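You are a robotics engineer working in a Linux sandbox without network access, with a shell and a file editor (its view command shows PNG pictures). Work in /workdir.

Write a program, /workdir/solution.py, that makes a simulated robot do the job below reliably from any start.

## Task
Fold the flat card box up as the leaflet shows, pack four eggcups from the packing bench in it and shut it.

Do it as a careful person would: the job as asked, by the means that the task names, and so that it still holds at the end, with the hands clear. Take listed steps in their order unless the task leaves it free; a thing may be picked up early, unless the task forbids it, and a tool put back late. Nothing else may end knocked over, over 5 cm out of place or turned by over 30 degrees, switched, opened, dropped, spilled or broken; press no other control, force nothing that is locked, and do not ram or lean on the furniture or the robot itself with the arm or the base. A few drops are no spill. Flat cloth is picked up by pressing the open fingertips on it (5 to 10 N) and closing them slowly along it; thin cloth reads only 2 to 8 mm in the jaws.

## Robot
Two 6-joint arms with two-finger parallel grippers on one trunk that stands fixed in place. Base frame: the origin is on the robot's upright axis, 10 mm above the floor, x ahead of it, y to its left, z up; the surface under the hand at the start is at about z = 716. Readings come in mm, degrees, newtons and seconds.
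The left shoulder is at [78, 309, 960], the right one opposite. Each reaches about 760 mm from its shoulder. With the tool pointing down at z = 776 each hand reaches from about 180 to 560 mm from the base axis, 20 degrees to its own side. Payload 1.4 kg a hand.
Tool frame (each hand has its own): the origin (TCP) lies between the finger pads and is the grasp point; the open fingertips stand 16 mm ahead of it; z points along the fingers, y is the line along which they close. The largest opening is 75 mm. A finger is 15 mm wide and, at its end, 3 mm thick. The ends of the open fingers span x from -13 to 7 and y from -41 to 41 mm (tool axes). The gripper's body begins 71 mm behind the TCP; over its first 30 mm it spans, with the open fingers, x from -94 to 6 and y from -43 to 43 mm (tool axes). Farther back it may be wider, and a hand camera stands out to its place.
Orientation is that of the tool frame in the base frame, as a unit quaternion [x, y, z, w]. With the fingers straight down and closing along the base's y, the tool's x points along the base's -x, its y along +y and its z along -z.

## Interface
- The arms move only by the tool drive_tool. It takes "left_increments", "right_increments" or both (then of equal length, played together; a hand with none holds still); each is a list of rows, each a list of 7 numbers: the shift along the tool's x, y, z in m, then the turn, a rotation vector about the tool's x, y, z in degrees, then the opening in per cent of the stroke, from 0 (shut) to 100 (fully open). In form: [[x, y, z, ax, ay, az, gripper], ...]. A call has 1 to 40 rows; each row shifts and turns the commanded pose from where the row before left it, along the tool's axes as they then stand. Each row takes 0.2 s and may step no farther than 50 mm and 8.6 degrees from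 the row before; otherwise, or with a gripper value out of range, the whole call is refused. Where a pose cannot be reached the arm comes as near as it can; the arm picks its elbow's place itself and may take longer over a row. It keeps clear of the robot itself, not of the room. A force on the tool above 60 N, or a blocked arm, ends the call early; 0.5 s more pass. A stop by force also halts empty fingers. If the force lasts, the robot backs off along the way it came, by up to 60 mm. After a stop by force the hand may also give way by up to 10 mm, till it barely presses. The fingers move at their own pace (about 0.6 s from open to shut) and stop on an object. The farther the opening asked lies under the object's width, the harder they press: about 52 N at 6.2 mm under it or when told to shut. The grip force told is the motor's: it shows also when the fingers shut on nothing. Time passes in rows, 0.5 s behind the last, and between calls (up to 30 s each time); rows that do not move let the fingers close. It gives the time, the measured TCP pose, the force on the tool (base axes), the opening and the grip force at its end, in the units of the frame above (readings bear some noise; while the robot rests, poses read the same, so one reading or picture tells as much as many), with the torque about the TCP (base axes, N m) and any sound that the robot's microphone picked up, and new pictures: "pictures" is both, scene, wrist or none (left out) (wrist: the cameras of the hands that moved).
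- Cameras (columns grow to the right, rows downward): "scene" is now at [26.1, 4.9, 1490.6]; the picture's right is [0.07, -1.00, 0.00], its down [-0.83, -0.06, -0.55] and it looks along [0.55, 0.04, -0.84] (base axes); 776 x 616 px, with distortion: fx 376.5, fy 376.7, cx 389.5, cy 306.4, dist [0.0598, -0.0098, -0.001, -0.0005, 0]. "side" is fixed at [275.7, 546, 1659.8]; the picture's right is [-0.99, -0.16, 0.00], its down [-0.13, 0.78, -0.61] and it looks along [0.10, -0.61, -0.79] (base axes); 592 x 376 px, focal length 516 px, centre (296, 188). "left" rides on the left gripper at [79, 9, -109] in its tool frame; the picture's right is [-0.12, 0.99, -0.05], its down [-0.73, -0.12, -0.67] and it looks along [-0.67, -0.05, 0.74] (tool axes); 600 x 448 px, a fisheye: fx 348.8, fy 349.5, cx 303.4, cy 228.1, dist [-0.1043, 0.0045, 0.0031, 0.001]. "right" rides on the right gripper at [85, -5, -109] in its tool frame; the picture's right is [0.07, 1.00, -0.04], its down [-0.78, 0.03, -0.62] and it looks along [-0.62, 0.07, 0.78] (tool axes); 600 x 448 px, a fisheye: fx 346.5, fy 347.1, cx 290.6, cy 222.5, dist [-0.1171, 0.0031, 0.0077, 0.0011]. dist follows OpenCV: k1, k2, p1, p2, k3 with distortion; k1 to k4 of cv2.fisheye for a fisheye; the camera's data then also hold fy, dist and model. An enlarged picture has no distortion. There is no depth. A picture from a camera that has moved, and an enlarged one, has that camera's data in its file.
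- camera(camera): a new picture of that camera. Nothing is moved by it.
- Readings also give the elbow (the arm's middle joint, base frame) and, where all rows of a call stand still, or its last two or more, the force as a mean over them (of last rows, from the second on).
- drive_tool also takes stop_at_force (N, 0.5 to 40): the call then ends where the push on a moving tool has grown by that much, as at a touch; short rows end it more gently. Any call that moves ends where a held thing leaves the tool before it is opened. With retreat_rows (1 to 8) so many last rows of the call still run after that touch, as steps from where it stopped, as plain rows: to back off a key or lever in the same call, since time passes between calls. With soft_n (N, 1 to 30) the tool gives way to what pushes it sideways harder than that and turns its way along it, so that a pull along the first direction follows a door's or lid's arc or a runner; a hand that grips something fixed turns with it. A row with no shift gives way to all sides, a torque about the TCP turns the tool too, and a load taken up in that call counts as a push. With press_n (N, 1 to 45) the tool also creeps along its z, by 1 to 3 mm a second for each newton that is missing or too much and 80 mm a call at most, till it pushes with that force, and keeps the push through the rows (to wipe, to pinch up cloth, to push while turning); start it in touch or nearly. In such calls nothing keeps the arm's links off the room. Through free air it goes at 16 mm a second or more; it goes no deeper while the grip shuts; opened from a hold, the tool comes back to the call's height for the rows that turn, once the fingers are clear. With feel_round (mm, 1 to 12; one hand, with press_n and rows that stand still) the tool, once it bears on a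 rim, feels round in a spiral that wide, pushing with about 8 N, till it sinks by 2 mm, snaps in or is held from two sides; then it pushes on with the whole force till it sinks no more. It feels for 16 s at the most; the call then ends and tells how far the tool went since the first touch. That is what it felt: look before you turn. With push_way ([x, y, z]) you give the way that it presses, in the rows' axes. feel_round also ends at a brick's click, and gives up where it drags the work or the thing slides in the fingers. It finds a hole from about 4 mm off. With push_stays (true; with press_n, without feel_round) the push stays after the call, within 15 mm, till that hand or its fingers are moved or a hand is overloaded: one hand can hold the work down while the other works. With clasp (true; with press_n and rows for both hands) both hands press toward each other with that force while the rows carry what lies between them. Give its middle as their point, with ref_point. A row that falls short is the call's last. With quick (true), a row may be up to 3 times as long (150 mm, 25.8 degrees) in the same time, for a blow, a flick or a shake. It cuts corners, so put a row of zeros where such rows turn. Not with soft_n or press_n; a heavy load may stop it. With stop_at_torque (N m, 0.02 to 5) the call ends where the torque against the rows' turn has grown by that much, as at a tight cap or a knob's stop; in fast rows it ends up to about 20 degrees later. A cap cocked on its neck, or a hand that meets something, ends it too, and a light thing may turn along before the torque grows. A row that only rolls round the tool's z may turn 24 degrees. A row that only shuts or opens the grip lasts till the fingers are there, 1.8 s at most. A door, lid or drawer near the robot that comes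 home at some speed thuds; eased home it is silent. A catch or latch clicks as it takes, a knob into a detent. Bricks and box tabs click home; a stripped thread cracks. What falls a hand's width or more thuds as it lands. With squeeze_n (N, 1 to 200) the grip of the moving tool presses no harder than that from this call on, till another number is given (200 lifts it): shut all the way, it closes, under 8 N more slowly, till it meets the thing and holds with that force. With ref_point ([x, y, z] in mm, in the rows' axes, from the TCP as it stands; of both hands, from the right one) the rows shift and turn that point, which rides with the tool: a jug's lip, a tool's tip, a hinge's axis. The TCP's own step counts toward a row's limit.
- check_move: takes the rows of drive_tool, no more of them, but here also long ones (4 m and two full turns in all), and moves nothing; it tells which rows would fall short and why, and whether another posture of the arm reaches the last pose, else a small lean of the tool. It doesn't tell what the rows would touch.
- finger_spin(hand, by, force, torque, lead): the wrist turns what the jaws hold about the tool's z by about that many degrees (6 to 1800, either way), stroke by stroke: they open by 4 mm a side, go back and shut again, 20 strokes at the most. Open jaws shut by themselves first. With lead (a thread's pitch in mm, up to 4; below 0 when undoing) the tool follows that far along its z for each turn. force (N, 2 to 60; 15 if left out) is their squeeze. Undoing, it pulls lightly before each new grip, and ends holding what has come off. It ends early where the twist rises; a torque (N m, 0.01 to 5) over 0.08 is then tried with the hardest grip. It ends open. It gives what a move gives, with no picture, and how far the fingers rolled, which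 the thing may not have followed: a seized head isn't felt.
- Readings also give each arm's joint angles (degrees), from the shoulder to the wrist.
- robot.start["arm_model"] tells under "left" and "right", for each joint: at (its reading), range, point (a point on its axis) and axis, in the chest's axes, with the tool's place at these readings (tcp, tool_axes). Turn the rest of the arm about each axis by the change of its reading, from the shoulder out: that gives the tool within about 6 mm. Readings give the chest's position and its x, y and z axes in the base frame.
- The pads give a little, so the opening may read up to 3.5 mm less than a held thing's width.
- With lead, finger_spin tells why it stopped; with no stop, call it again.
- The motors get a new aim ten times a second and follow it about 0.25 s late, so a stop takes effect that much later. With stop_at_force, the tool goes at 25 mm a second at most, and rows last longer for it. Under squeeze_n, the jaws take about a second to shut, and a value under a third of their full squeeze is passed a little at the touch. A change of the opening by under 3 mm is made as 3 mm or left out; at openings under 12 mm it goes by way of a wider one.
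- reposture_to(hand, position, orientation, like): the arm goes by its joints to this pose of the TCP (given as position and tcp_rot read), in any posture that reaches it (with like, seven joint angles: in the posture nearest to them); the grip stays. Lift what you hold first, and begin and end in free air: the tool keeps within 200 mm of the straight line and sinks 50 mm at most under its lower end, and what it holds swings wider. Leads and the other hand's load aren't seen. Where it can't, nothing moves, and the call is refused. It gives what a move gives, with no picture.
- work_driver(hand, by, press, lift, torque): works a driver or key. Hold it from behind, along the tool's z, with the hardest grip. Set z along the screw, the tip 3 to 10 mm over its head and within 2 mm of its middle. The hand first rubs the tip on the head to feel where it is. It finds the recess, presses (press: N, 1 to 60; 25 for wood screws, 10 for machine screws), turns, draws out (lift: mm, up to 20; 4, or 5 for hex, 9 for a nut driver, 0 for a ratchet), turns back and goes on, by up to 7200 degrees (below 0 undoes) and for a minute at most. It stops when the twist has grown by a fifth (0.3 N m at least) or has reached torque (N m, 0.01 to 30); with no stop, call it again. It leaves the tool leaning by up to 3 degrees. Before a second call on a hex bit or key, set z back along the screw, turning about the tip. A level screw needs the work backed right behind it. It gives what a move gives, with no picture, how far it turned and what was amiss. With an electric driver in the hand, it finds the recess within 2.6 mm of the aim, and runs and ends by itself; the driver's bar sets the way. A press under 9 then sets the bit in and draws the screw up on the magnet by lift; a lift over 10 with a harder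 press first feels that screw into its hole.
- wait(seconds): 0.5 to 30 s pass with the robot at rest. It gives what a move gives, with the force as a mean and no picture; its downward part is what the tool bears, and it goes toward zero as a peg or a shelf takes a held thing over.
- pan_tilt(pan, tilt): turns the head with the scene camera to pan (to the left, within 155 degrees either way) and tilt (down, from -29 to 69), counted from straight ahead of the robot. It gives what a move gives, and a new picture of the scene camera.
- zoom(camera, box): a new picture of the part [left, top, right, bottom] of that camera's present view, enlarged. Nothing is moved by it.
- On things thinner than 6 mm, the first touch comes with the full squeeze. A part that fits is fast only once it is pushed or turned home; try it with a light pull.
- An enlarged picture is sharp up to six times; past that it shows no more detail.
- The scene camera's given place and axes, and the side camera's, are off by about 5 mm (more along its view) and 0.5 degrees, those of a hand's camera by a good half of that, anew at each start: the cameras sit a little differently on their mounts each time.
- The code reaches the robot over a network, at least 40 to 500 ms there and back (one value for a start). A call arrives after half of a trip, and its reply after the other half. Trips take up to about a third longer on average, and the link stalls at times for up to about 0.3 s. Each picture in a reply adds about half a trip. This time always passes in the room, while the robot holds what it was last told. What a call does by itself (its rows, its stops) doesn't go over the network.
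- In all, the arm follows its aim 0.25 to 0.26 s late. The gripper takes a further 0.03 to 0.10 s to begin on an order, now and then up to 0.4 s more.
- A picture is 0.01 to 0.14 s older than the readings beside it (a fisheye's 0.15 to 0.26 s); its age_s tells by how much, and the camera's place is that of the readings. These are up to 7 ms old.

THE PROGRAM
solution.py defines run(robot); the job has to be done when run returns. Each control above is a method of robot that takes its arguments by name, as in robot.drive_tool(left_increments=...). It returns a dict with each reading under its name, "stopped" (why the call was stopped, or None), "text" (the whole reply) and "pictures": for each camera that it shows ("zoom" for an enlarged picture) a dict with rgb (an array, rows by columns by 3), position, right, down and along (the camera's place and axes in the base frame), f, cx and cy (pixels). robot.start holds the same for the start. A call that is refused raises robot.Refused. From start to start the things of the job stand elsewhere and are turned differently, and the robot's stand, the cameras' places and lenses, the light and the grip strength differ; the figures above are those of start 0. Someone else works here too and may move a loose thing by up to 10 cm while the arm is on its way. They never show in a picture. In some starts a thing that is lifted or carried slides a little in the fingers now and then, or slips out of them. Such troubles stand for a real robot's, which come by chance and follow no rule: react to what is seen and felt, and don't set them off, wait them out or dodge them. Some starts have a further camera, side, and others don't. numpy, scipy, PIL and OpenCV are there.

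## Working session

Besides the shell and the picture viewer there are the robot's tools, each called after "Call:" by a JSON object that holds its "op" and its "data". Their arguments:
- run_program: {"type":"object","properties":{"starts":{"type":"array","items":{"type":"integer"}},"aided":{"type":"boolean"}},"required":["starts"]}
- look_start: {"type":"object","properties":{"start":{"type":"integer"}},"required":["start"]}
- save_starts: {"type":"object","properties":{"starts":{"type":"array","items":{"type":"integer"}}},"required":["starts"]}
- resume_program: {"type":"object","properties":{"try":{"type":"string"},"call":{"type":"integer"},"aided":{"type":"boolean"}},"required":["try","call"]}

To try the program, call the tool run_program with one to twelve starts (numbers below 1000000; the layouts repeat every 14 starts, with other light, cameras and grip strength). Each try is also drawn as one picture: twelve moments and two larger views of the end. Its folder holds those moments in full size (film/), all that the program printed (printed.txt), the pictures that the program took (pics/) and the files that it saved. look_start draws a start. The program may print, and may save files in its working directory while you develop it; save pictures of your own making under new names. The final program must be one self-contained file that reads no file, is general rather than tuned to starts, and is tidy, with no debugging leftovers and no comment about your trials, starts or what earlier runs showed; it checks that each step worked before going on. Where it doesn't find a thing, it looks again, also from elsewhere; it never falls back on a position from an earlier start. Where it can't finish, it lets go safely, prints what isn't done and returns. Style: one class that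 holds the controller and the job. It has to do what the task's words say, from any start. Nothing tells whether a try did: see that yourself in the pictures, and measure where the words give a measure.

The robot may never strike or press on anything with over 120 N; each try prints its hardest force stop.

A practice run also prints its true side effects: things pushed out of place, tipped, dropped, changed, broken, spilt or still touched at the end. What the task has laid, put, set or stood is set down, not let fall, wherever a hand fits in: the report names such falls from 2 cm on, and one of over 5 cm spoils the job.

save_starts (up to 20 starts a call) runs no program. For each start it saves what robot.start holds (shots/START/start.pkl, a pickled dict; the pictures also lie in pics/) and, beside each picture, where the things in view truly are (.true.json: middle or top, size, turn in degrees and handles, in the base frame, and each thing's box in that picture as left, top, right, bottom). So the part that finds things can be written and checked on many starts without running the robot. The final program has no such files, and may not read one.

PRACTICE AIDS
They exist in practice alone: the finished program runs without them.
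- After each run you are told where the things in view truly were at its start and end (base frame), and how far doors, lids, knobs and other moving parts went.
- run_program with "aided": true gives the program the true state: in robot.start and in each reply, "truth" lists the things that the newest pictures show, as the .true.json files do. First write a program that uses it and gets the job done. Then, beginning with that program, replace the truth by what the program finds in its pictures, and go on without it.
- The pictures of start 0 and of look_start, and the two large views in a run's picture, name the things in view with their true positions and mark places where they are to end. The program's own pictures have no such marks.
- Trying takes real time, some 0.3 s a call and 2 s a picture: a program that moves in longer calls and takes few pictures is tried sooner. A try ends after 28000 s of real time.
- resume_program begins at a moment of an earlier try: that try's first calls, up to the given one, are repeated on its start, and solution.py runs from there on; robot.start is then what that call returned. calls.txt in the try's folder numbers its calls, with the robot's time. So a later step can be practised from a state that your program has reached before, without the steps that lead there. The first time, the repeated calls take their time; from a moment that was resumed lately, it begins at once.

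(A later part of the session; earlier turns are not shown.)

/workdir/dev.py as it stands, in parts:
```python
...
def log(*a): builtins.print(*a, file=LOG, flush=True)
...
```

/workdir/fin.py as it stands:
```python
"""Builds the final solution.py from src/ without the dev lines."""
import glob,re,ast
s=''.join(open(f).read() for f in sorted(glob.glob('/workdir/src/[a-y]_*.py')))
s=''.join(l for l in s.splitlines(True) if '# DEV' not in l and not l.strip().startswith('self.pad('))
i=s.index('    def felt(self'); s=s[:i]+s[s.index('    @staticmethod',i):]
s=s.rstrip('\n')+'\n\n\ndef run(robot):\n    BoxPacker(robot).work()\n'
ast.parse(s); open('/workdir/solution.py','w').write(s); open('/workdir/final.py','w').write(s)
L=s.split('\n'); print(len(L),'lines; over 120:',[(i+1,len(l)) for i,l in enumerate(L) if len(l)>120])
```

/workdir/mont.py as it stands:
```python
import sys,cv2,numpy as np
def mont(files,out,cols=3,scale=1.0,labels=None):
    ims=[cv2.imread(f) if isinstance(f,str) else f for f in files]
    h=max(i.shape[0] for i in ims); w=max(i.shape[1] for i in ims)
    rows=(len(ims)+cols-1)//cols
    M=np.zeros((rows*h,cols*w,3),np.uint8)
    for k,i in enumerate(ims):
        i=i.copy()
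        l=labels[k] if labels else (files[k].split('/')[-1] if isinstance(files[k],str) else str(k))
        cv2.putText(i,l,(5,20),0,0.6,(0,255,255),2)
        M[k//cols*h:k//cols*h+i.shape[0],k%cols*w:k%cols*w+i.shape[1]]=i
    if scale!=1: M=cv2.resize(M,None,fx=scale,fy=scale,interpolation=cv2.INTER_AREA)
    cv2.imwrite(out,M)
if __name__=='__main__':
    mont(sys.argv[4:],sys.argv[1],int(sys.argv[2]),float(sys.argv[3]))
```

View /workdir/tmp/a.png

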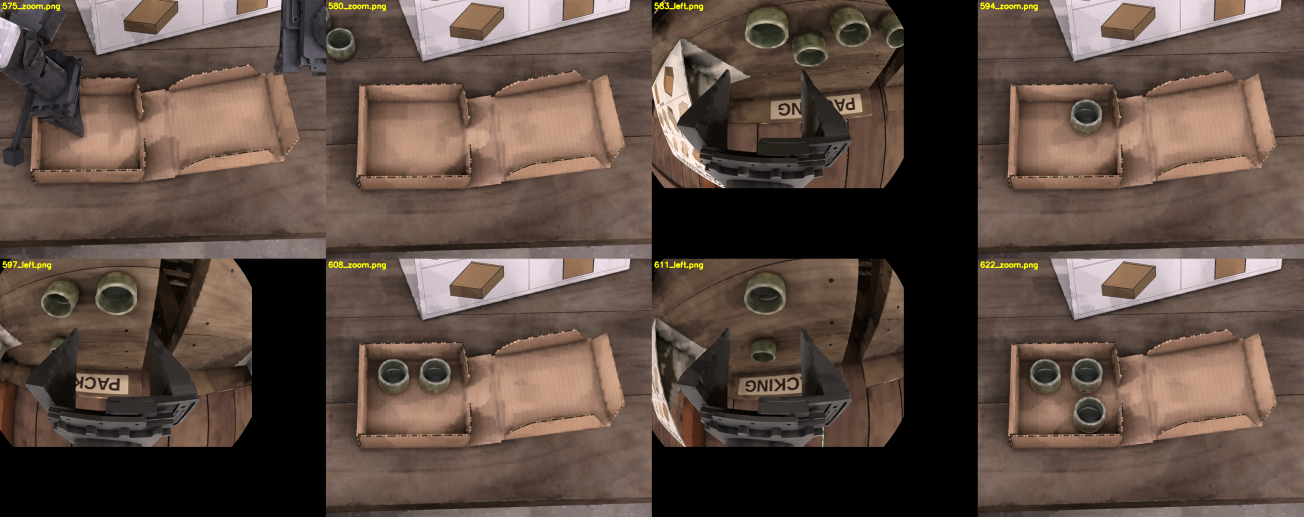

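Call:
{"op": "run_program", "data": {"starts": [201,203,193,196,200], "aided": true}}

```text
start 201: the program ran to its end; ended at 1691 s after 637 calls; force stops 0; side effects: none; picture: runs/110_start201/film.png
truly, at the start (base frame, mm): flat card box middle [358.0, -174.0, 717.0], turned -148.0 degrees; eggcup middle [311.0, 59.0, 733.0], turned -15.0 degrees; flat card box inside top [359.0, -175.0, 718.0], turned -148.0 degrees; eggcup middle [422.0, 51.0, 733.0], turned 126.0 degrees; eggcup middle [281.0, 148.0, 733.0], turned 67.0 degrees; eggcup middle [370.0, 160.0, 733.0], turned -125.0 degrees; flat card box left side middle [449.0, -117.0, 717.0], turned to -0.0 degrees (shut 90.0, open 0.0); flat card box front wall middle [299.0, -78.0, 717.0], turned to -0.0 degrees (shut 90.0, open 0.0); flat card box left front ear middle [390.0, -22.0, 717.0], turned to -0.0 degrees (shut 90.0, open 0.0); flat card box wall top middle [284.0, -54.0, 717.0], turned to -0.0 degrees (shut 90.0, open 0.0); flat card box inner wall middle [269.0, -29.0, 717.0], turned to -0.0 degrees (shut 90.0, open 0.0); flat card box right side middle [267.0, -230.0, 717.0], turned to 0.0 degrees (shut 90.0, open 0.0); flat card box back wall middle [417.0, -269.0, 717.0], turned to -0.0 degrees (shut 90.0, open 0.0); flat card box left back ear middle [508.0, -212.0, 717.0], turned to 0.0 degrees (shut 90.0, open 0.0); flat card box right front ear middle [208.0, -134.0, 717.0], turned to -0.0 degrees (shut 90.0, open 0.0); flat card box right back ear middle [326.0, -325.0, 717.0], turned to 0.0 degrees (shut 90.0, open 0.0)
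truly, at the end (base frame, mm): flat card box middle [366.0, -27.0, 717.0], turned 180.0 degrees; eggcup middle [406.0, 5.0, 736.0], turned 160.0 degrees; flat card box inside top [366.0, -29.0, 718.0], turned 180.0 degrees; eggcup middle [405.0, -63.0, 736.0], turned -95.0 degrees; eggcup middle [328.0, 5.0, 736.0], turned 30.0 degrees; eggcup middle [329.0, -64.0, 736.0], turned 99.0 degrees; paperweight middle [191.0, 788.0, 757.0], turned 21.0 degrees; folded green t-shirt middle [143.0, 785.0, 744.0]; folded green t-shirt middle [151.0, 783.0, 725.0]; saucer middle [428.0, 740.0, 728.0], turned 53.0 degrees
truly, parts that move: flat card box left side turns from 90 (shut) to 0 (open) degrees: -0 at the start, -0 to 148.2 on the way, 88.9 at the end; flat card box front wall turns from 90 (shut) to 0 (open) degrees: -0 at the start, -0.2 to 90.6 on the way, 89.5 at the end; flat card box left front ear turns from 90 (shut) to 0 (open) degrees: -0 at the start, -27.8 to 146.9 on the way, 89.6 at the end; flat card box wall top turns from 90 (shut) to 0 (open) degrees: -0 at the start, -0.5 to 82.5 on the way, 80.9 at the end; flat card box inner wall turns from 90 (shut) to 0 (open) degrees: -0 at the start, -0 to 126 on the way, 98.2 at the end; flat card box right side turns from 90 (shut) to 0 (open) degrees: 0 at the start, 0 to 158.1 on the way, 89.6 at the end; flat card box back wall turns from 90 (shut) to 0 (open) degrees: -0 at the start, -1.9 to 90.5 on the way, 88.2 at the end; flat card box left back ear turns from 90 (shut) to 0 (open) degrees: 0 at the start, -27.8 to 153.6 on the way, 89.5 at the end

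start 203: the program ran to its end; ended at 1540 s after 586 calls; force stops 0; side effects: none; picture: runs/110_start203/film.png
truly, at the start (base frame, mm): flat card box middle [410.0, -264.0, 732.0], turned -178.0 degrees; eggcup middle [476.0, -15.0, 748.0], turned 152.0 degrees; flat card box inside top [410.0, -265.0, 733.0], turned -178.0 degrees; eggcup middle [283.0, -34.0, 748.0], turned 6.0 degrees; eggcup middle [377.0, 135.0, 748.0], turned 31.0 degrees; eggcup middle [589.0, 118.0, 748.0], turned -136.0 degrees; flat card box front wall middle [405.0, -151.0, 732.0], turned to -0.0 degrees (shut 90.0, open 0.0); flat card box right front ear middle [299.0, -156.0, 732.0], turned to -0.0 degrees (shut 90.0, open 0.0); flat card box wall top middle [404.0, -122.0, 732.0], turned to -0.0 degrees (shut 90.0, open 0.0); flat card box inner wall middle [403.0, -94.0, 732.0], turned to -0.0 degrees (shut 90.0, open 0.0); flat card box right side middle [303.0, -268.0, 732.0], turned to -0.0 degrees (shut 90.0, open 0.0); flat card box left front ear middle [512.0, -147.0, 732.0], turned to -0.0 degrees (shut 90.0, open 0.0); flat card box left side middle [517.0, -259.0, 732.0], turned to -0.0 degrees (shut 90.0, open 0.0); flat card box back wall middle [415.0, -376.0, 732.0], turned to -0.0 degrees (shut 90.0, open 0.0); flat card box right back ear middle [308.0, -380.0, 732.0], turned to 0.0 degrees (shut 90.0, open 0.0); flat card box left back ear middle [522.0, -371.0, 732.0], turned to 0.0 degrees (shut 90.0, open 0.0)
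truly, at the end (base frame, mm): flat card box middle [401.0, -10.0, 732.0], turned 180.0 degrees; eggcup middle [437.0, 23.0, 751.0], turned -178.0 degrees; eggcup middle [364.0, -48.0, 751.0], turned 60.0 degrees; eggcup middle [367.0, 21.0, 751.0], turned 81.0 degrees; eggcup middle [439.0, -48.0, 751.0], turned -121.0 degrees; paperweight middle [295.0, 743.0, 777.0], turned 3.0 degrees; folded green t-shirt middle [248.0, 757.0, 759.0]; folded green t-shirt middle [254.0, 752.0, 740.0]; saucer middle [523.0, 752.0, 743.0], turned 12.0 degrees
truly, parts that move: flat card box front wall turns from 90 (shut) to 0 (open) degrees: -0 at the start, -0.1 to 90.6 on the way, 89.4 at the end; flat card box right front ear turns from 90 (shut) to 0 (open) degrees: -0 at the start, -69.9 to 145.6 on the way, 89.6 at the end; flat card box wall top turns from 90 (shut) to 0 (open) degrees: -0 at the start, -0.7 to 88.5 on the way, 87 at the end; flat card box inner wall turns from 90 (shut) to 0 (open) degrees: -0 at the start, -0 to 125.9 on the way, 92.2 at the end; flat card box right side turns from 90 (shut) to 0 (open) degrees: -0 at the start, -0 to 158.2 on the way, 89.6 at the end; flat card box left front ear turns from 90 (shut) to 0 (open) degrees: -0 at the start, -70.1 to 145 on the way, 89.6 at the end; flat card box left side turns from 90 (shut) to 0 (open) degrees: -0 at the start, -0 to 158.5 on the way, 89 at the end; flat card box back wall turns from 90 (shut) to 0 (open) degrees: -0 at the start, -0.7 to 90.5 on the way, 88.2 at the end

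start 193: the program ran to its end; ended at 1852 s after 728 calls; force stops 0; side effects: none; picture: runs/110_start193/film.png
truly, at the start (base frame, mm): flat card box middle [537.0, -54.0, 730.0], turned 161.0 degrees; eggcup middle [539.0, 188.0, 746.0], turned 175.0 degrees; flat card box inside top [536.0, -56.0, 731.0], turned 161.0 degrees; eggcup middle [382.0, 289.0, 746.0], turned 95.0 degrees; eggcup middle [337.0, 107.0, 746.0], turned 27.0 degrees; eggcup middle [458.0, 208.0, 746.0], turned 155.0 degrees; flat card box right back ear middle [400.0, -126.0, 730.0], turned to 0.0 degrees (shut 90.0, open 0.0); flat card box right side middle [435.0, -20.0, 730.0], turned to -0.0 degrees (shut 90.0, open 0.0); flat card box right lid wing middle [374.0, -234.0, 730.0], turned to 0.0 degrees (shut 90.0, open 0.0); flat card box back wall middle [501.0, -161.0, 730.0], turned to -0.0 degrees (shut 90.0, open 0.0); flat card box right front ear middle [472.0, 87.0, 730.0], turned to -0.0 degrees (shut 90.0, open 0.0); flat card box lid middle [466.0, -262.0, 730.0], turned to 0.0 degrees (shut 90.0, open 0.0); flat card box front wall middle [573.0, 52.0, 730.0], turned to -0.0 degrees (shut 90.0, open 0.0); flat card box wall top middle [582.0, 79.0, 730.0], turned to -0.0 degrees (shut 90.0, open 0.0); flat card box left back ear middle [602.0, -194.0, 730.0], turned to 0.0 degrees (shut 90.0, open 0.0); flat card box inner wall middle [591.0, 106.0, 730.0], turned to -0.0 degrees (shut 90.0, open 0.0)
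truly, at the end (base frame, mm): flat card box middle [398.0, 9.0, 730.0], turned 180.0 degrees; eggcup middle [438.0, -27.0, 749.0], turned -167.0 degrees; flat card box inside top [398.0, 7.0, 731.0], turned 180.0 degrees; eggcup middle [438.0, 40.0, 749.0], turned -174.0 degrees; eggcup middle [362.0, -27.0, 749.0], turned 96.0 degrees; eggcup middle [364.0, 39.0, 749.0], turned 58.0 degrees; folded green t-shirt middle [386.0, 804.0, 758.0]; folded green t-shirt middle [395.0, 803.0, 738.0]; paperweight middle [431.0, 823.0, 774.0], turned 39.0 degrees
truly, parts that move: flat card box right back ear turns from 90 (shut) to 0 (open) degrees: 0 at the start, -44 to 147.9 on the way, 89.5 at the end; flat card box right side turns from 90 (shut) to 0 (open) degrees: -0 at the start, -0 to 150.8 on the way, 89.7 at the end; flat card box right lid wing turns from 90 (shut) to 0 (open) degrees: 0 at the start, 0 to 172 on the way, 94.2 at the end; flat card box back wall turns from 90 (shut) to 0 (open) degrees: -0 at the start, -0.7 to 90.5 on the way, 87.7 at the end; flat card box right front ear turns from 90 (shut) to 0 (open) degrees: -0 at the start, -44 to 147 on the way, 89.6 at the end; flat card box lid turns from 90 (shut) to 0 (open) degrees: 0 at the start, -1.2 to 94.7 on the way, 94.6 at the end; flat card box front wall turns from 90 (shut) to 0 (open) degrees: -0 at the start, -0.1 to 90.5 on the way, 89.5 at the end; flat card box wall top turns from 90 (shut) to 0 (open) degrees: -0 at the start, -0.6 to 83.7 on the way, 82.1 at the end

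start 196: the program ran to its end; ended at 2132 s after 801 calls; force stops 0; side effects: none; picture: runs/110_start196/film.png
truly, at the start (base frame, mm): flat card box middle [380.0, -240.0, 717.0], turned 163.0 degrees; eggcup middle [298.0, 67.0, 732.0], turned -6.0 degrees; flat card box inside top [379.0, -241.0, 718.0], turned 163.0 degrees; eggcup middle [331.0, 156.0, 732.0], turned 34.0 degrees; eggcup middle [510.0, 174.0, 732.0], turned -155.0 degrees; eggcup middle [404.0, 65.0, 732.0], turned 135.0 degrees; flat card box right side middle [277.0, -208.0, 717.0], turned to -0.0 degrees (shut 90.0, open 0.0); flat card box right front ear middle [310.0, -101.0, 717.0], turned to -0.0 degrees (shut 90.0, open 0.0); flat card box right back ear middle [245.0, -315.0, 717.0], turned to 0.0 degrees (shut 90.0, open 0.0); flat card box inner wall middle [429.0, -77.0, 717.0], turned to -0.0 degrees (shut 90.0, open 0.0); flat card box front wall middle [412.0, -132.0, 717.0], turned to -0.0 degrees (shut 90.0, open 0.0); flat card box wall top middle [421.0, -105.0, 717.0], turned to -0.0 degrees (shut 90.0, open 0.0); flat card box back wall middle [347.0, -347.0, 717.0], turned to -0.0 degrees (shut 90.0, open 0.0); flat card box left side middle [482.0, -271.0, 717.0], turned to -0.0 degrees (shut 90.0, open 0.0); flat card box left front ear middle [515.0, -163.0, 717.0], turned to -0.0 degrees (shut 90.0, open 0.0); flat card box right lid wing middle [222.0, -424.0, 717.0], turned to 0.0 degrees (shut 90.0, open 0.0)
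truly, at the end (base frame, mm): flat card box middle [392.0, -7.0, 717.0], turned 180.0 degrees; eggcup middle [357.0, -43.0, 735.0], turned -139.0 degrees; flat card box inside top [392.0, -9.0, 718.0], turned 180.0 degrees; eggcup middle [430.0, -43.0, 735.0], turned 165.0 degrees; eggcup middle [358.0, 25.0, 735.0], turned 63.0 degrees; eggcup middle [430.0, 25.0, 735.0], turned 39.0 degrees; paperweight middle [386.0, 797.0, 761.0], turned -19.0 degrees; folded green t-shirt middle [346.0, 827.0, 745.0]; folded green t-shirt middle [351.0, 820.0, 725.0]
truly, parts that move: flat card box right side turns from 90 (shut) to 0 (open) degrees: -0 at the start, -0 to 151.5 on the way, 89.8 at the end; flat card box right front ear turns from 90 (shut) to 0 (open) degrees: -0 at the start, -46.5 to 147.7 on the way, 89.6 at the end; flat card box right back ear turns from 90 (shut) to 0 (open) degrees: 0 at the start, -46.5 to 151.6 on the way, 89.5 at the end; flat card box inner wall turns from 90 (shut) to 0 (open) degrees: -0 at the start, -0.1 to 127.7 on the way, 96.5 at the end; flat card box front wall turns from 90 (shut) to 0 (open) degrees: -0 at the start, -0.1 to 90.5 on the way, 89.5 at the end; flat card box wall top turns from 90 (shut) to 0 (open) degrees: -0 at the start, -0.6 to 84.1 on the way, 82.7 at the end; flat card box back wall turns from 90 (shut) to 0 (open) degrees: -0 at the start, -0.3 to 90.5 on the way, 87.7 at the end; flat card box left side turns from 90 (shut) to 0 (open) degrees: -0 at the start, -0 to 150.7 on the way, 89.6 at the end

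start 200: the program ran to its end; ended at 1636 s after 649 calls; force stops 0; side effects: none; picture: runs/110_start200/film.png
truly, at the start (base frame, mm): flat card box middle [351.0, -161.0, 718.0], turned 171.0 degrees; eggcup middle [532.0, 34.0, 735.0], turned -174.0 degrees; flat card box inside top [351.0, -163.0, 720.0], turned 171.0 degrees; eggcup middle [316.0, 134.0, 735.0], turned 69.0 degrees; eggcup middle [448.0, 103.0, 735.0], turned 138.0 degrees; eggcup middle [262.0, 31.0, 735.0], turned -32.0 degrees; paperweight middle [307.0, 731.0, 763.0], turned -19.0 degrees; flat card box right side middle [245.0, -144.0, 718.0], turned to -0.0 degrees (shut 90.0, open 0.0); folded green t-shirt middle [267.0, 758.0, 746.0]; folded green t-shirt middle [271.0, 751.0, 726.0]; flat card box right back ear middle [228.0, -255.0, 718.0], turned to 0.0 degrees (shut 90.0, open 0.0); flat card box right front ear middle [263.0, -33.0, 718.0], turned to -0.0 degrees (shut 90.0, open 0.0); flat card box back wall middle [334.0, -272.0, 718.0], turned to -0.0 degrees (shut 90.0, open 0.0); flat card box front wall middle [369.0, -50.0, 718.0], turned to -0.0 degrees (shut 90.0, open 0.0); flat card box wall top middle [373.0, -22.0, 718.0], turned to -0.0 degrees (shut 90.0, open 0.0); flat card box left side middle [457.0, -178.0, 718.0], turned to -0.0 degrees (shut 90.0, open 0.0)
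truly, at the end (base frame, mm): flat card box middle [390.0, -2.0, 718.0], turned 180.0 degrees; eggcup middle [429.0, 28.0, 738.0], turned -143.0 degrees; flat card box inside top [390.0, -4.0, 720.0], turned 180.0 degrees; eggcup middle [429.0, -38.0, 738.0], turned 152.0 degrees; eggcup middle [355.0, -42.0, 738.0], turned 98.0 degrees; eggcup middle [358.0, 28.0, 738.0], turned 13.0 degrees; paperweight middle [307.0, 731.0, 763.0], turned -19.0 degrees; folded green t-shirt middle [267.0, 758.0, 746.0]; folded green t-shirt middle [271.0, 751.0, 726.0]; saucer middle [519.0, 743.0, 729.0], turned -32.0 degrees
truly, parts that move: flat card box right side turns from 90 (shut) to 0 (open) degrees: -0 at the start, -0 to 158 on the way, 89.7 at the end; flat card box right back ear turns from 90 (shut) to 0 (open) degrees: 0 at the start, -69 to 147.1 on the way, 89.5 at the end; flat card box right front ear turns from 90 (shut) to 0 (open) degrees: -0 at the start, -69.1 to 147.4 on the way, 89.6 at the end; flat card box back wall turns from 90 (shut) to 0 (open) degrees: -0 at the start, -1.1 to 90.5 on the way, 87.7 at the end; flat card box front wall turns from 90 (shut) to 0 (open) degrees: -0 at the start, -0.1 to 90.6 on the way, 89.5 at the end; flat card box wall top turns from 90 (shut) to 0 (open) degrees: -0 at the start, -0 to 86.5 on the way, 85.1 at the end; flat card box left side turns from 90 (shut) to 0 (open) degrees: -0 at the start, -0 to 154.6 on the way, 89.2 at the end; flat card box lid flap turns from 90 (shut) to 0 (open) degrees: 0 at the start, 0 to 113.6 on the way, 85.1 at the end
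```

```bash
cd /workdir
cat > tr.sh <<'EOF'
#!/bin/bash
# tr.sh NNN : last checkpoint and troubles
cd /workdir; for d in runs/$1_*; do echo "## ${d##*start} $(grep -o 'checkpoint [a-z_]* call [0-9]*' $d/log.txt | awk '{printf "%s %d ", substr($2,1,1) substr($2,index($2,"_")+1,2), $4-p; p=$4}')"; grep -E 'PRINT|GAVE|Error|thud|False|LOST|seek|fallen' $d/log.txt | cut -c1-150; done
EOF
chmod +x tr.sh; ./tr.sh 110; sed -n '/checkpoint gauge_arms/,/checkpoint break_creases/p' runs/110_start196/log.txt | grep -v "^    \. " | cut -c1-130 | head -40
```

```text
## 193 gre 82 fbl 87 gar 52 bcr 183 rsi 58 tea 56 ffr 37 fba 29 fli 60 lli 3 ppa 58 ssh 23 
628 LOOK s0/332 [398.1   0.1  -0.6] err [-0.9 -2.9 -0.6] LOST
## 196 gre 81 fbl 87 gar 52 bcr 196 rsi 59 tea 64 ffr 37 fba 19 fli 106 lli 17 ppa 61 ssh 22 
615 LOOK s0/205 r0/87 [382.2   2.1  -5.5] err [-6.8 11.1 19.1] rim=91(83) FW=95(21) LOST
618 LOOK s0/209 r0/24 [382.2   2.1  -5.5] err [-9.6 14.1 19.3] rim=91(83) back=2(7) FW=95(21) LOST
## 200 gre 81 fbl 56 gar 52 bcr 112 rsi 79 tea 56 ffr 40 fba 33 fli 59 lli 3 ppa 58 ssh 20 
481 LOOK s0/313 [399.8  -4.2   0.4] err [35.8  5.8 23.4] LOST
482 LOOK s0/197 [399.8  -4.2   0.4] err [35.8  5.8 23.4] back=1() LOST
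## 201 gre 86 fbl 46 gar 52 bcr 112 rsi 60 tea 80 ffr 37 fba 19 fli 60 lli 3 ppa 58 ssh 24 
73 carry [279. 152.] [574. 222.] False
## 203 gre 71 fbl 46 gar 52 bcr 102 rsi 58 tea 56 ffr 40 fba 19 fli 59 lli 3 ppa 58 ssh 22 
== checkpoint gauge_arms call 220 t 503.5 T[398 -13 717 0 t0] FS=71.1
226 LOOK l123/135 [400.   -4.    1.1] err [1.8 8.6 0.5] 
232 LOOK l121/134 [398.8  -5.9   1.2] err [2.2 9.3 0.7] 
242 LOOK s321/331 l197/223 [396.2  -9.7   1.2] err [2.4 7.3 0.6] inner=19(20) 
246 LOOK r106/116 [399.4 -13.1   1. ] err [5.7 4.1 0.3] 
256 LOOK s325/331 r145/162 [396.6 -10.7   1.3] err [2.6 7.4 0.6] FW=2(0) 
260 LOOK r105/113 [399.7 -13.7   1. ] err [5.7 4.4 0.3] 
266 LOOK r104/117 [398.7 -14.    1. ] err [5.4 4.3 0.6] 
272 LOOK r103/119 [397.6 -14.7   0.6] err [6.  4.6 0.2] 
278 LOOK r105/121 [395.7 -16.6   0.1] err [5.4 4.3 0.2] 
288 LOOK s317/327 r139/158 [382.4 -13.8   0.8] err [2.7 7.3 0.7] FW=21(19) 
288 drag [398.  -5.   0.]
298 LOOK s315/326 [395.8  -2.3   1.5] err [1.8 7.7 0.5] FS=71() 
302 LOOK r86/94 [397.5  -5.1   1.3] err [3.9 4.6 0.3] 
308 LOOK r87/92 [398.4  -6.    1.3] err [3.9 4.1 0.4] 
318 LOOK s311/324 r118/121 [395.6  -4.6   1.3] err [2.3 7.  0.3] flap=17(18) 
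322 LOOK r105/106 [395.7  -3.1   1.4] err [2.3 8.5 0.4] 
328 LOOK r98/102 [401.2  -4.9   1.3] err [2.4 8.3 0.6] 
338 LOOK s314/331 r210/215 [402.4  -5.4   1.3] err [2.  7.2 0.3] NS=9(9) 
342 LOOK r95/99 [402.7  -4.4   1.4] err [2.3 8.2 0.4] 
348 LOOK r92/96 [402.4  -5.3   1.3] err [2.6 7.9 0.7] 
354 LOOK r100/103 [401.6  -5.9   1.5] err [2.2 8.5 0.5] 
360 LOOK r96/99 [402.6  -6.9   1.8] err [2.8 8.1 0.4] 
370 LOOK s307/331 r202/214 [401.1  -9.5   2.1] err [2.5 7.1 0.4] NS=27(28) 
374 LOOK r66/70 [403.8  -7.5   2. ] err [5.2 9.1 0.3] 
384 LOOK s311/331 r175/196 [398.7  -9.8   1.8] err [2.3 7.3 0.3] NW=-0(0) 
388 LOOK r60/62 [402.2  -9.    1.5] err [5.8 8.1 0. ] 
394 LOOK r61/63 [400.2  -7.    1.8] err [4.5 8.9 0.3] 
400 LOOK r61/63 [400.2  -6.    2.1] err [4.9 8.4 0.4] 
406 LOOK r60/62 [400.1  -3.9   2.3] err [4.8 8.3 0.3] 
416 LOOK s307/331 r181/193 [396.4  -2.2   2.9] err [2.1 7.2 0.4] NW=20(22) 
== checkpoint break_creases call 416 t 1017.5 T[394 -9 717 2 t0] inner=20.3? flap=18.5 FS=70.6 FW=19.3 NS=27.5 NW=21.6
```

```bash
cd /workdir; P=runs/109_start201/pics; ls $P/*.png | sed "s#$P/##; s/.png//; s/_zoom/z/; s/_scene/s/; s/_left/l/; s/_right/r/" | tr '\n' ' '; grep -o 'checkpoint [a-z_]* call [0-9]*' runs/110_start201/log.txt | tr '\n' ' '
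```

```text
000l 000r 000s 000_side 007s 008z 012r 013z 014z 016r 019r 021r 024r 026r 029r 035l 037l 040l 042l 045s 046z 047s 051l 065l 080l 094l 110r 117r 127r 130z 134r 145r 148z 159z 163r 164z 165z 167r 169r 171r 173r 176r 178r 180r 182r 184r 186r 192l 193z 194z 196l 198l 200l 203l 205l 207l 209l 211l 213l 216l 222l 229l 238l 240z 245r 251r 260r 262z 266r 273r 282r 284z 295z 299r 306r 314r 316z 321r 327r 336r 338z 339s 340z 344z 356r 358z 361s 362z 363z 364s 365z 366z 372r 374z 375s 376z 382r 384z 403z 404s 405z 409z 419r 422z 425s 426z 430z 443r 445z 455r 457z 468r 470z 481r 483z 486s 487z 491z 501l 503z 514l 516z 517z 525l 527z 537l 539z 559s 560z 564z 574z 577s 578z 582z 592r 594z 597s 598z 602z 605s 606z 610z 623r 625z 628s 629z 633z 636s 637z 641z 654r 656z 659s 660z 670z 674z 684r 686z 690s 691z 695z 708r 710z 713s 714z 718z 731r 733z 736s 737z 747z 751z 761r 763z 766s 767z 771z 781r 783z 786s 787z 791z 800r 802z 805z 806s 807z 811z 819z 823s 824z 827l 837s 838z 841l 851s 852z 855l 865s 866z 869l 879s 880z 881z 902z checkpoint get_ready call 86 checkpoint fetch_blank call 132 checkpoint gauge_arms call 184 checkpoint break_creases call 296 checkpoint raise_sides call 356 checkpoint tuck_ears call 436 checkpoint fold_front call 473 checkpoint fold_back call 492 checkpoint fold_lid call 552 checkpoint lift_lid call 555 checkpoint pack call 613 checkpoint shut call 637 
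```

```bash
cd /workdir; P=runs/109_start201/pics; ./py mont.py tmp/a.png 4 0.42 $P/{340_zoom,344_zoom,356_right,358_zoom,361_scene,366_zoom,384_zoom,403_zoom,610_zoom,623_right,654_right,710_zoom}.png; awk '$1>=318 && $1<=385 {printf "%s:%s%s ", $1,$2,substr($4,1,2)}' runs/109_start201/calls.txt
```

```text
318:759.8zo 319:766.1dr 320:767.4dr 321:769.0dr 322:774.5dr 323:780.9dr 324:781.1ca 325:787.5dr 326:787.6zo 327:790.4pa 328:790.9zo 329:797.3dr 330:798.5dr 331:800.2dr 332:805.7dr 333:812.1dr 334:812.2ca 335:818.6dr 336:818.8zo 337:825.9dr 338:827.2dr 339:828.8dr 340:834.4dr 341:840.2dr 342:841.5dr 343:843.1dr 344:848.6dr 345:854.2dr 346:855.5dr 347:858.0dr 348:861.6dr 349:862.5dr 350:863.4dr 351:865.2dr 352:866.9dr 353:872.2dr 354:872.4zo 355:874.3pa 356:874.8zo 357:881.4dr 358:883.1dr 359:884.9dr 360:885.1zo 361:891.2dr 362:892.3dr 363:898.0dr 364:900.7dr 365:911.3wa 366:914.8dr 367:916.3dr 368:917.5dr 369:919.9dr 370:920.0ca 371:926.2dr 372:926.4zo 373:930.3dr 374:935.9dr 375:937.0pa 376:937.5zo 377:943.7dr 378:945.4dr 379:947.5dr 380:947.6zo 381:954.8dr 382:956.2dr 383:962.0dr 384:963.0dr 385:964.1dr 
```

View /workdir/tmp/a.png

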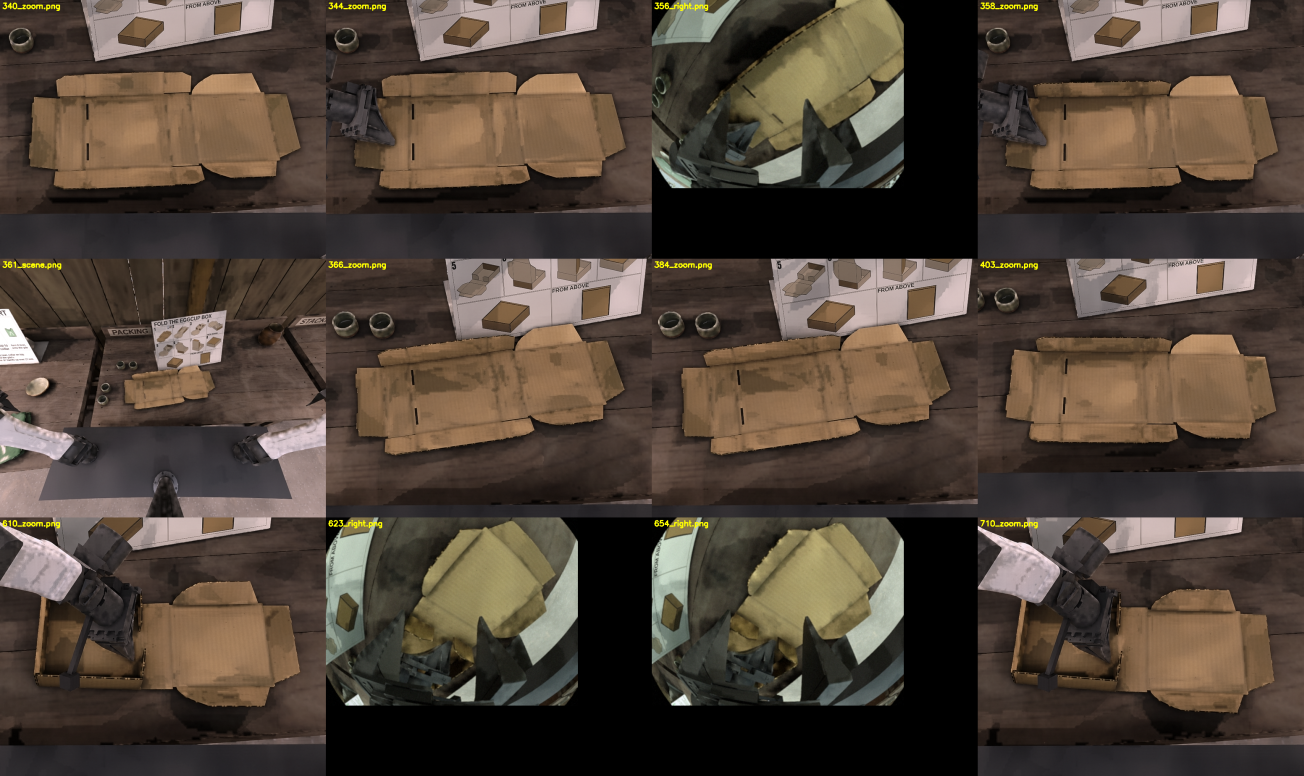

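```bash
cd /workdir; cat feas.py | head -60; sed -n '/^615/,+0p' runs/110_start196/log.txt >/dev/null; grep -B9 "^615 LOOK" runs/110_start196/log.txt | sed -E 's/front=.* back=/back=/; s/ flap=.*FW=/ FW=/; s/ NS=.*//' | cut -c1-170;  grep -B8 "^481 LOOK" runs/110_start200/log.txt | sed -E 's/ flap=.*//; s/ back=.*//' | cut -c1-170
```

```text
"""dry feasibility of the folding steps at work poses"""
import os,sys,pickle,numpy as np,traceback
os.chdir('/workdir/tmp/dry'); open('log.txt','w').close(); sys.path.insert(0,'/workdir')
import solution as S
from solution import *
from builtins import print
start=pickle.load(open('/workdir/shots/4/start.pkl','rb'))
V=os.environ.get("V")
class R: start=start; Refused=KeyError
S.print=lambda *a: D.out.append(a) or print("PRINT",*a)
class D(BoxPacker):
    out=[]; foot=[]
    def call(b,control,**k):
        r=dict(start,stopped=None,text='heard: click')
        for h in HANDS:
            t,A=b.chain(h,b.goal[h])[:2]; r[h+'_position']=t; r[h+'_tcp_rot']=Rotation.from_matrix(A).as_quat(); r[h+'_joint angles']=np.insert(b.goal[h],2,0); r[h+"_opening"]=max(2,b.grip[h])
        b.reply=r; b.clicks+=1; return r
    def posture(b,h): return b.goal[h]
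    def settle(b,h): b.aim[h],b.goal[h],b.force[h]=b.read_pose(h),b.joints(h),FREE
    def pad(b,t,*a):
        if t[:2]=='a ' and os.environ.get('M'): b.out.append(t[2:])
    def overview(b): pass
    def is_shut(b): b.k=getattr(b,"k",0)+1; return b.k>1
    def shoot(b,*a): pass
    def measure(b,*a): return True
    def seek_cups(b):
        for h in HANDS: b.retire(h)
    def clear_cups(b): pass
    def look(b,folds={},*p):
        for n,v in folds.items(): b.state[FOLD[n]]=v
        return 100
    def choose(b,h,o,w,*a):
        o=BoxPacker.choose(b,h,o,w,*a); m=b.margin(h,w(o),b.obstacles(),*a[1:])
        if V and a[1:] and a[1] is not None: b.out.append("H%d/%d/%d"%o)
        if m<2: b.out.append('%s:%.0f%s'%(traceback.extract_stack()[-2].name[:7],m,'' if m<-50 else 'jebxta'[b.rooms.argmin()]))
        return o
    def play(b,tracks,**o):
        n=len(next(iter(tracks.values()))); g=tg=99
        for k in list(range(0,n,3))+[n-1]:
            B=[b.balls(h,*(tracks[h][k][:2] if h in tracks else (b.goal[h],b.grip[h]))) for h in HANDS]
            g=min(g,b.gap(*B)); tg=min(tg,*map(b.trunk_gap,B))
            for p in np.vstack(B):
                d=p[2]-b.state[BOX[2]]-42
                if d<p[3]: b.foot.append((*b.local(p[:3])[:2],np.sqrt(p[3]**2-max(d,0)**2)))
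        if g<8 or tg<8: b.out.append('%s:G%.0f/T%.0f'%([f.name for f in traceback.extract_stack() if f.name not in('play','move','visit','swing','rise','both')][-1][:7],g,tg))
        d=max(np.abs(b.levers(h,q)@f/STIFFNESS).max() for h in tracks for q,_,f in tracks[h])
        if d>30: b.out.append('%s:D%.0f'%([f.name for f in traceback.extract_stack() if f.name not in('play','move','visit','swing','rise','both')][-1][:7],d))
        d=min(b.trunk_gap(b.balls(h,q+b.give(h,q,f),g)) for h in tracks for q,g,f in tracks[h])
        if d<28: b.out.append('%s:AIM%.0f'%([f.name for f in traceback.extract_stack() if f.name not in('play','move','visit','swing','rise','both')][-1][:7],d))
        BoxPacker.play(b,tracks,**o)
def go(x,y,th,steps=('fetch_blank','break_creases','raise_sides','tuck_ears','fold_front','fold_back','fold_lid','lift_lid','shut')):
    b=D(R); b.out=[]; b.state[BOX]=(x,y,722,th); b.home=np.array([x,y,th]); b.edges=[(heading(7),float(os.environ.get("E",200)))]
    for h in HANDS: b.retire(h)
    for s in steps:
        try: getattr(b,s)()
        except RuntimeError as e: b.out.append('FAIL '+s+' '+str(e)[4:9]); b.force={h:FREE for h in HANDS}
    print(x,y,th,*b.out,flush=True); return b
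if __name__=='__main__':
    for a in sys.argv[1:]: b=go(*map(float,a.split(',')))
    np.save('foot.npy',np.array(D.foot))
    . 589 up u 2.7 v -2 z 236.7 Fu -0.8 Fv 0.7 Fz 0.8 g 2.3 32 T[379 -4 717 -6 t0] back=79.1 FW=19.3?
    . 591 rest u 228.7 v 5 z 15.9 Fu -1.8 Fv 1.7 Fz -5.8 g 2.3 32 T[379 -4 717 -6 t0] back=79.1? FW=19.3?
595 LOOK s201/256 [382.6   2.2  -5.5] err [3.6 6.  0.5] rim=91(83) back=3(5) 
== checkpoint fold_back call 595 t 1572.4 T[379 -4 717 -6 t0] back=5.1 FW=19.3?
599 LOOK s225/314 [382.5   1.8  -5.5] err [3.5 5.8 0.5] 
603 LOOK s164/223 [382.2   2.1  -5.5] err [4.2 5.7 0.5] rim=91(83) 
    . 606 torque 145 u -7.5 v -19 z 28.3 Fu -4.7 Fv 2.3 Fz -2.1 g 50.8 2 T[389 -10 717 -20 t0] back=10.0 FW=39.9
    . 608 bent u -24.4 v -30 z 4.1 Fu -3.1 Fv 2.6 Fz -9.0 g 50.8 3 T[389 -9 717 -25 t0] front=89.5? rim=82.8? inner=96.4 FW=34.1
    . 609 off u 11.0 v -18 z 26.2 Fu -0.2 Fv 0.4 Fz 0.7 g 50.3 0 T[389 -9 717 -25 t0] back=7.1 lid=-1.5 FW=21.2
615 LOOK s0/205 r0/87 [382.2   2.1  -5.5] err [-6.8 11.1 19.1] rim=91(83) FW=95(21) LOST
    . 470 stop u -6.7 v 38 z 6.6 Fu -0.6 Fv -0.1 Fz -8.4 g 0.0 34 T[394 -8 719 0 t0] front=90.5 rim=58.7 inner=120.7
    . 470 left u -7.3 v -14 z 19.7 Fu 0.0 Fv 0.2 Fz -4.3 g 8.4 32 T[394 -8 719 0 t0] front=90.5 rim=58.7 inner=120.7
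    . 473 10 u -3.7 v 1 z 57.5 Fu -0.5 Fv -0.2 Fz -9.2 g 0.0 36 T[394 -8 718 0 t0] front=90.5 rim=60.4 inner=118.8
   >> 474 heard: click, click
    . 474 push 7 u 0.8 v 42 z 16.8 Fu 0.6 Fv -1.1 Fz 0.8 g 0.0 35 T[367 -12 718 -23 t0] front=90.5 rim=86.1 inner=94.4
    . 474 40 u -12.4 v 0 z 51.1 Fu -0.2 Fv 0.8 Fz -29.4 g 0.0 35 T[367 -12 718 -23 t0] front=90.5 rim=86.1 inner=94.4
    . 476 off u -7.4 v -0 z 83.8 Fu 0.0 Fv -0.4 Fz -2.8 g 0.0 35 T[364 -10 718 -23 t0] front=89.5 rim=85.2 inner=94.0
== checkpoint fold_front call 476 t 1188.3 T[364 -10 718 -23 t0] front=89.5 rim=85.2 inner=94.0
481 LOOK s0/313 [399.8  -4.2   0.4] err [35.8  5.8 23.4] LOST
```

```bash
cd /workdir && ls && wc -l src/* final.py && diff -r src tmp/src_109 && echo same
```

```text
a1.py
a10.py
a11.py
a12.py
a13.py
a14.py
a15.py
a16.py
a17.py
a18.py
a19.py
a2.py
a3.py
a30.py
a31.py
a32.py
a4.py
a5.py
a6.py
a7.py
a8.py
a9.py
build.sh
cal4.npy
core.py
dev.py
dry.py
e1.py
e10.py
e11.py
e2.py
e3.py
e4.py
e5.py
e5_pack.py
e6.py
e7.py
e8.py
e9.py
ed.py
ends.sh
feas.py
fin.py
final.py
flat.py
g1.py
geo.py
la.py
lg.sh
lib0.py
lint.py
log.txt
mk.sh
mont.py
o1.py
o2.py
opt.py
pics
pr.py
pr2.py
pr3.py
py
runs
shots
show.sh
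solution.py
src
start0
sum.sh
t11.sh
t9.sh
tmp
tr.sh
v1.py
v2.py
v3.py
v4.py
v5.py
v6.py
   212 src/a_base.py
   141 src/b_kin.py
   107 src/c_move.py
   316 src/d_see.py
   585 src/e_act.py
   363 src/f_job.py
  1677 final.py
  3401 total
same
```

```bash
cd /workdir && python3 fin.py && cmp solution.py tmp/final_109.py && echo identical && python3 lint.py
```

```text
1678 lines; over 120: []
identical
unused globals {'run'}
unused members {'__init__'}
undefined members set()
tuck_ears unused {'again'}
fold_front unused {'again'}
fold_front act unused args {'again'}
lift_lid unused {'again'}
no docstring: ['unit', 'skew', 'turn_vector', 'heading', 'bearing', 'panel_at', '__init__', 'read_pose', 'levers', 'gap', 'call', 'pixels', 'behind_arms', 'check_arrival', 'packed', 'run']
```

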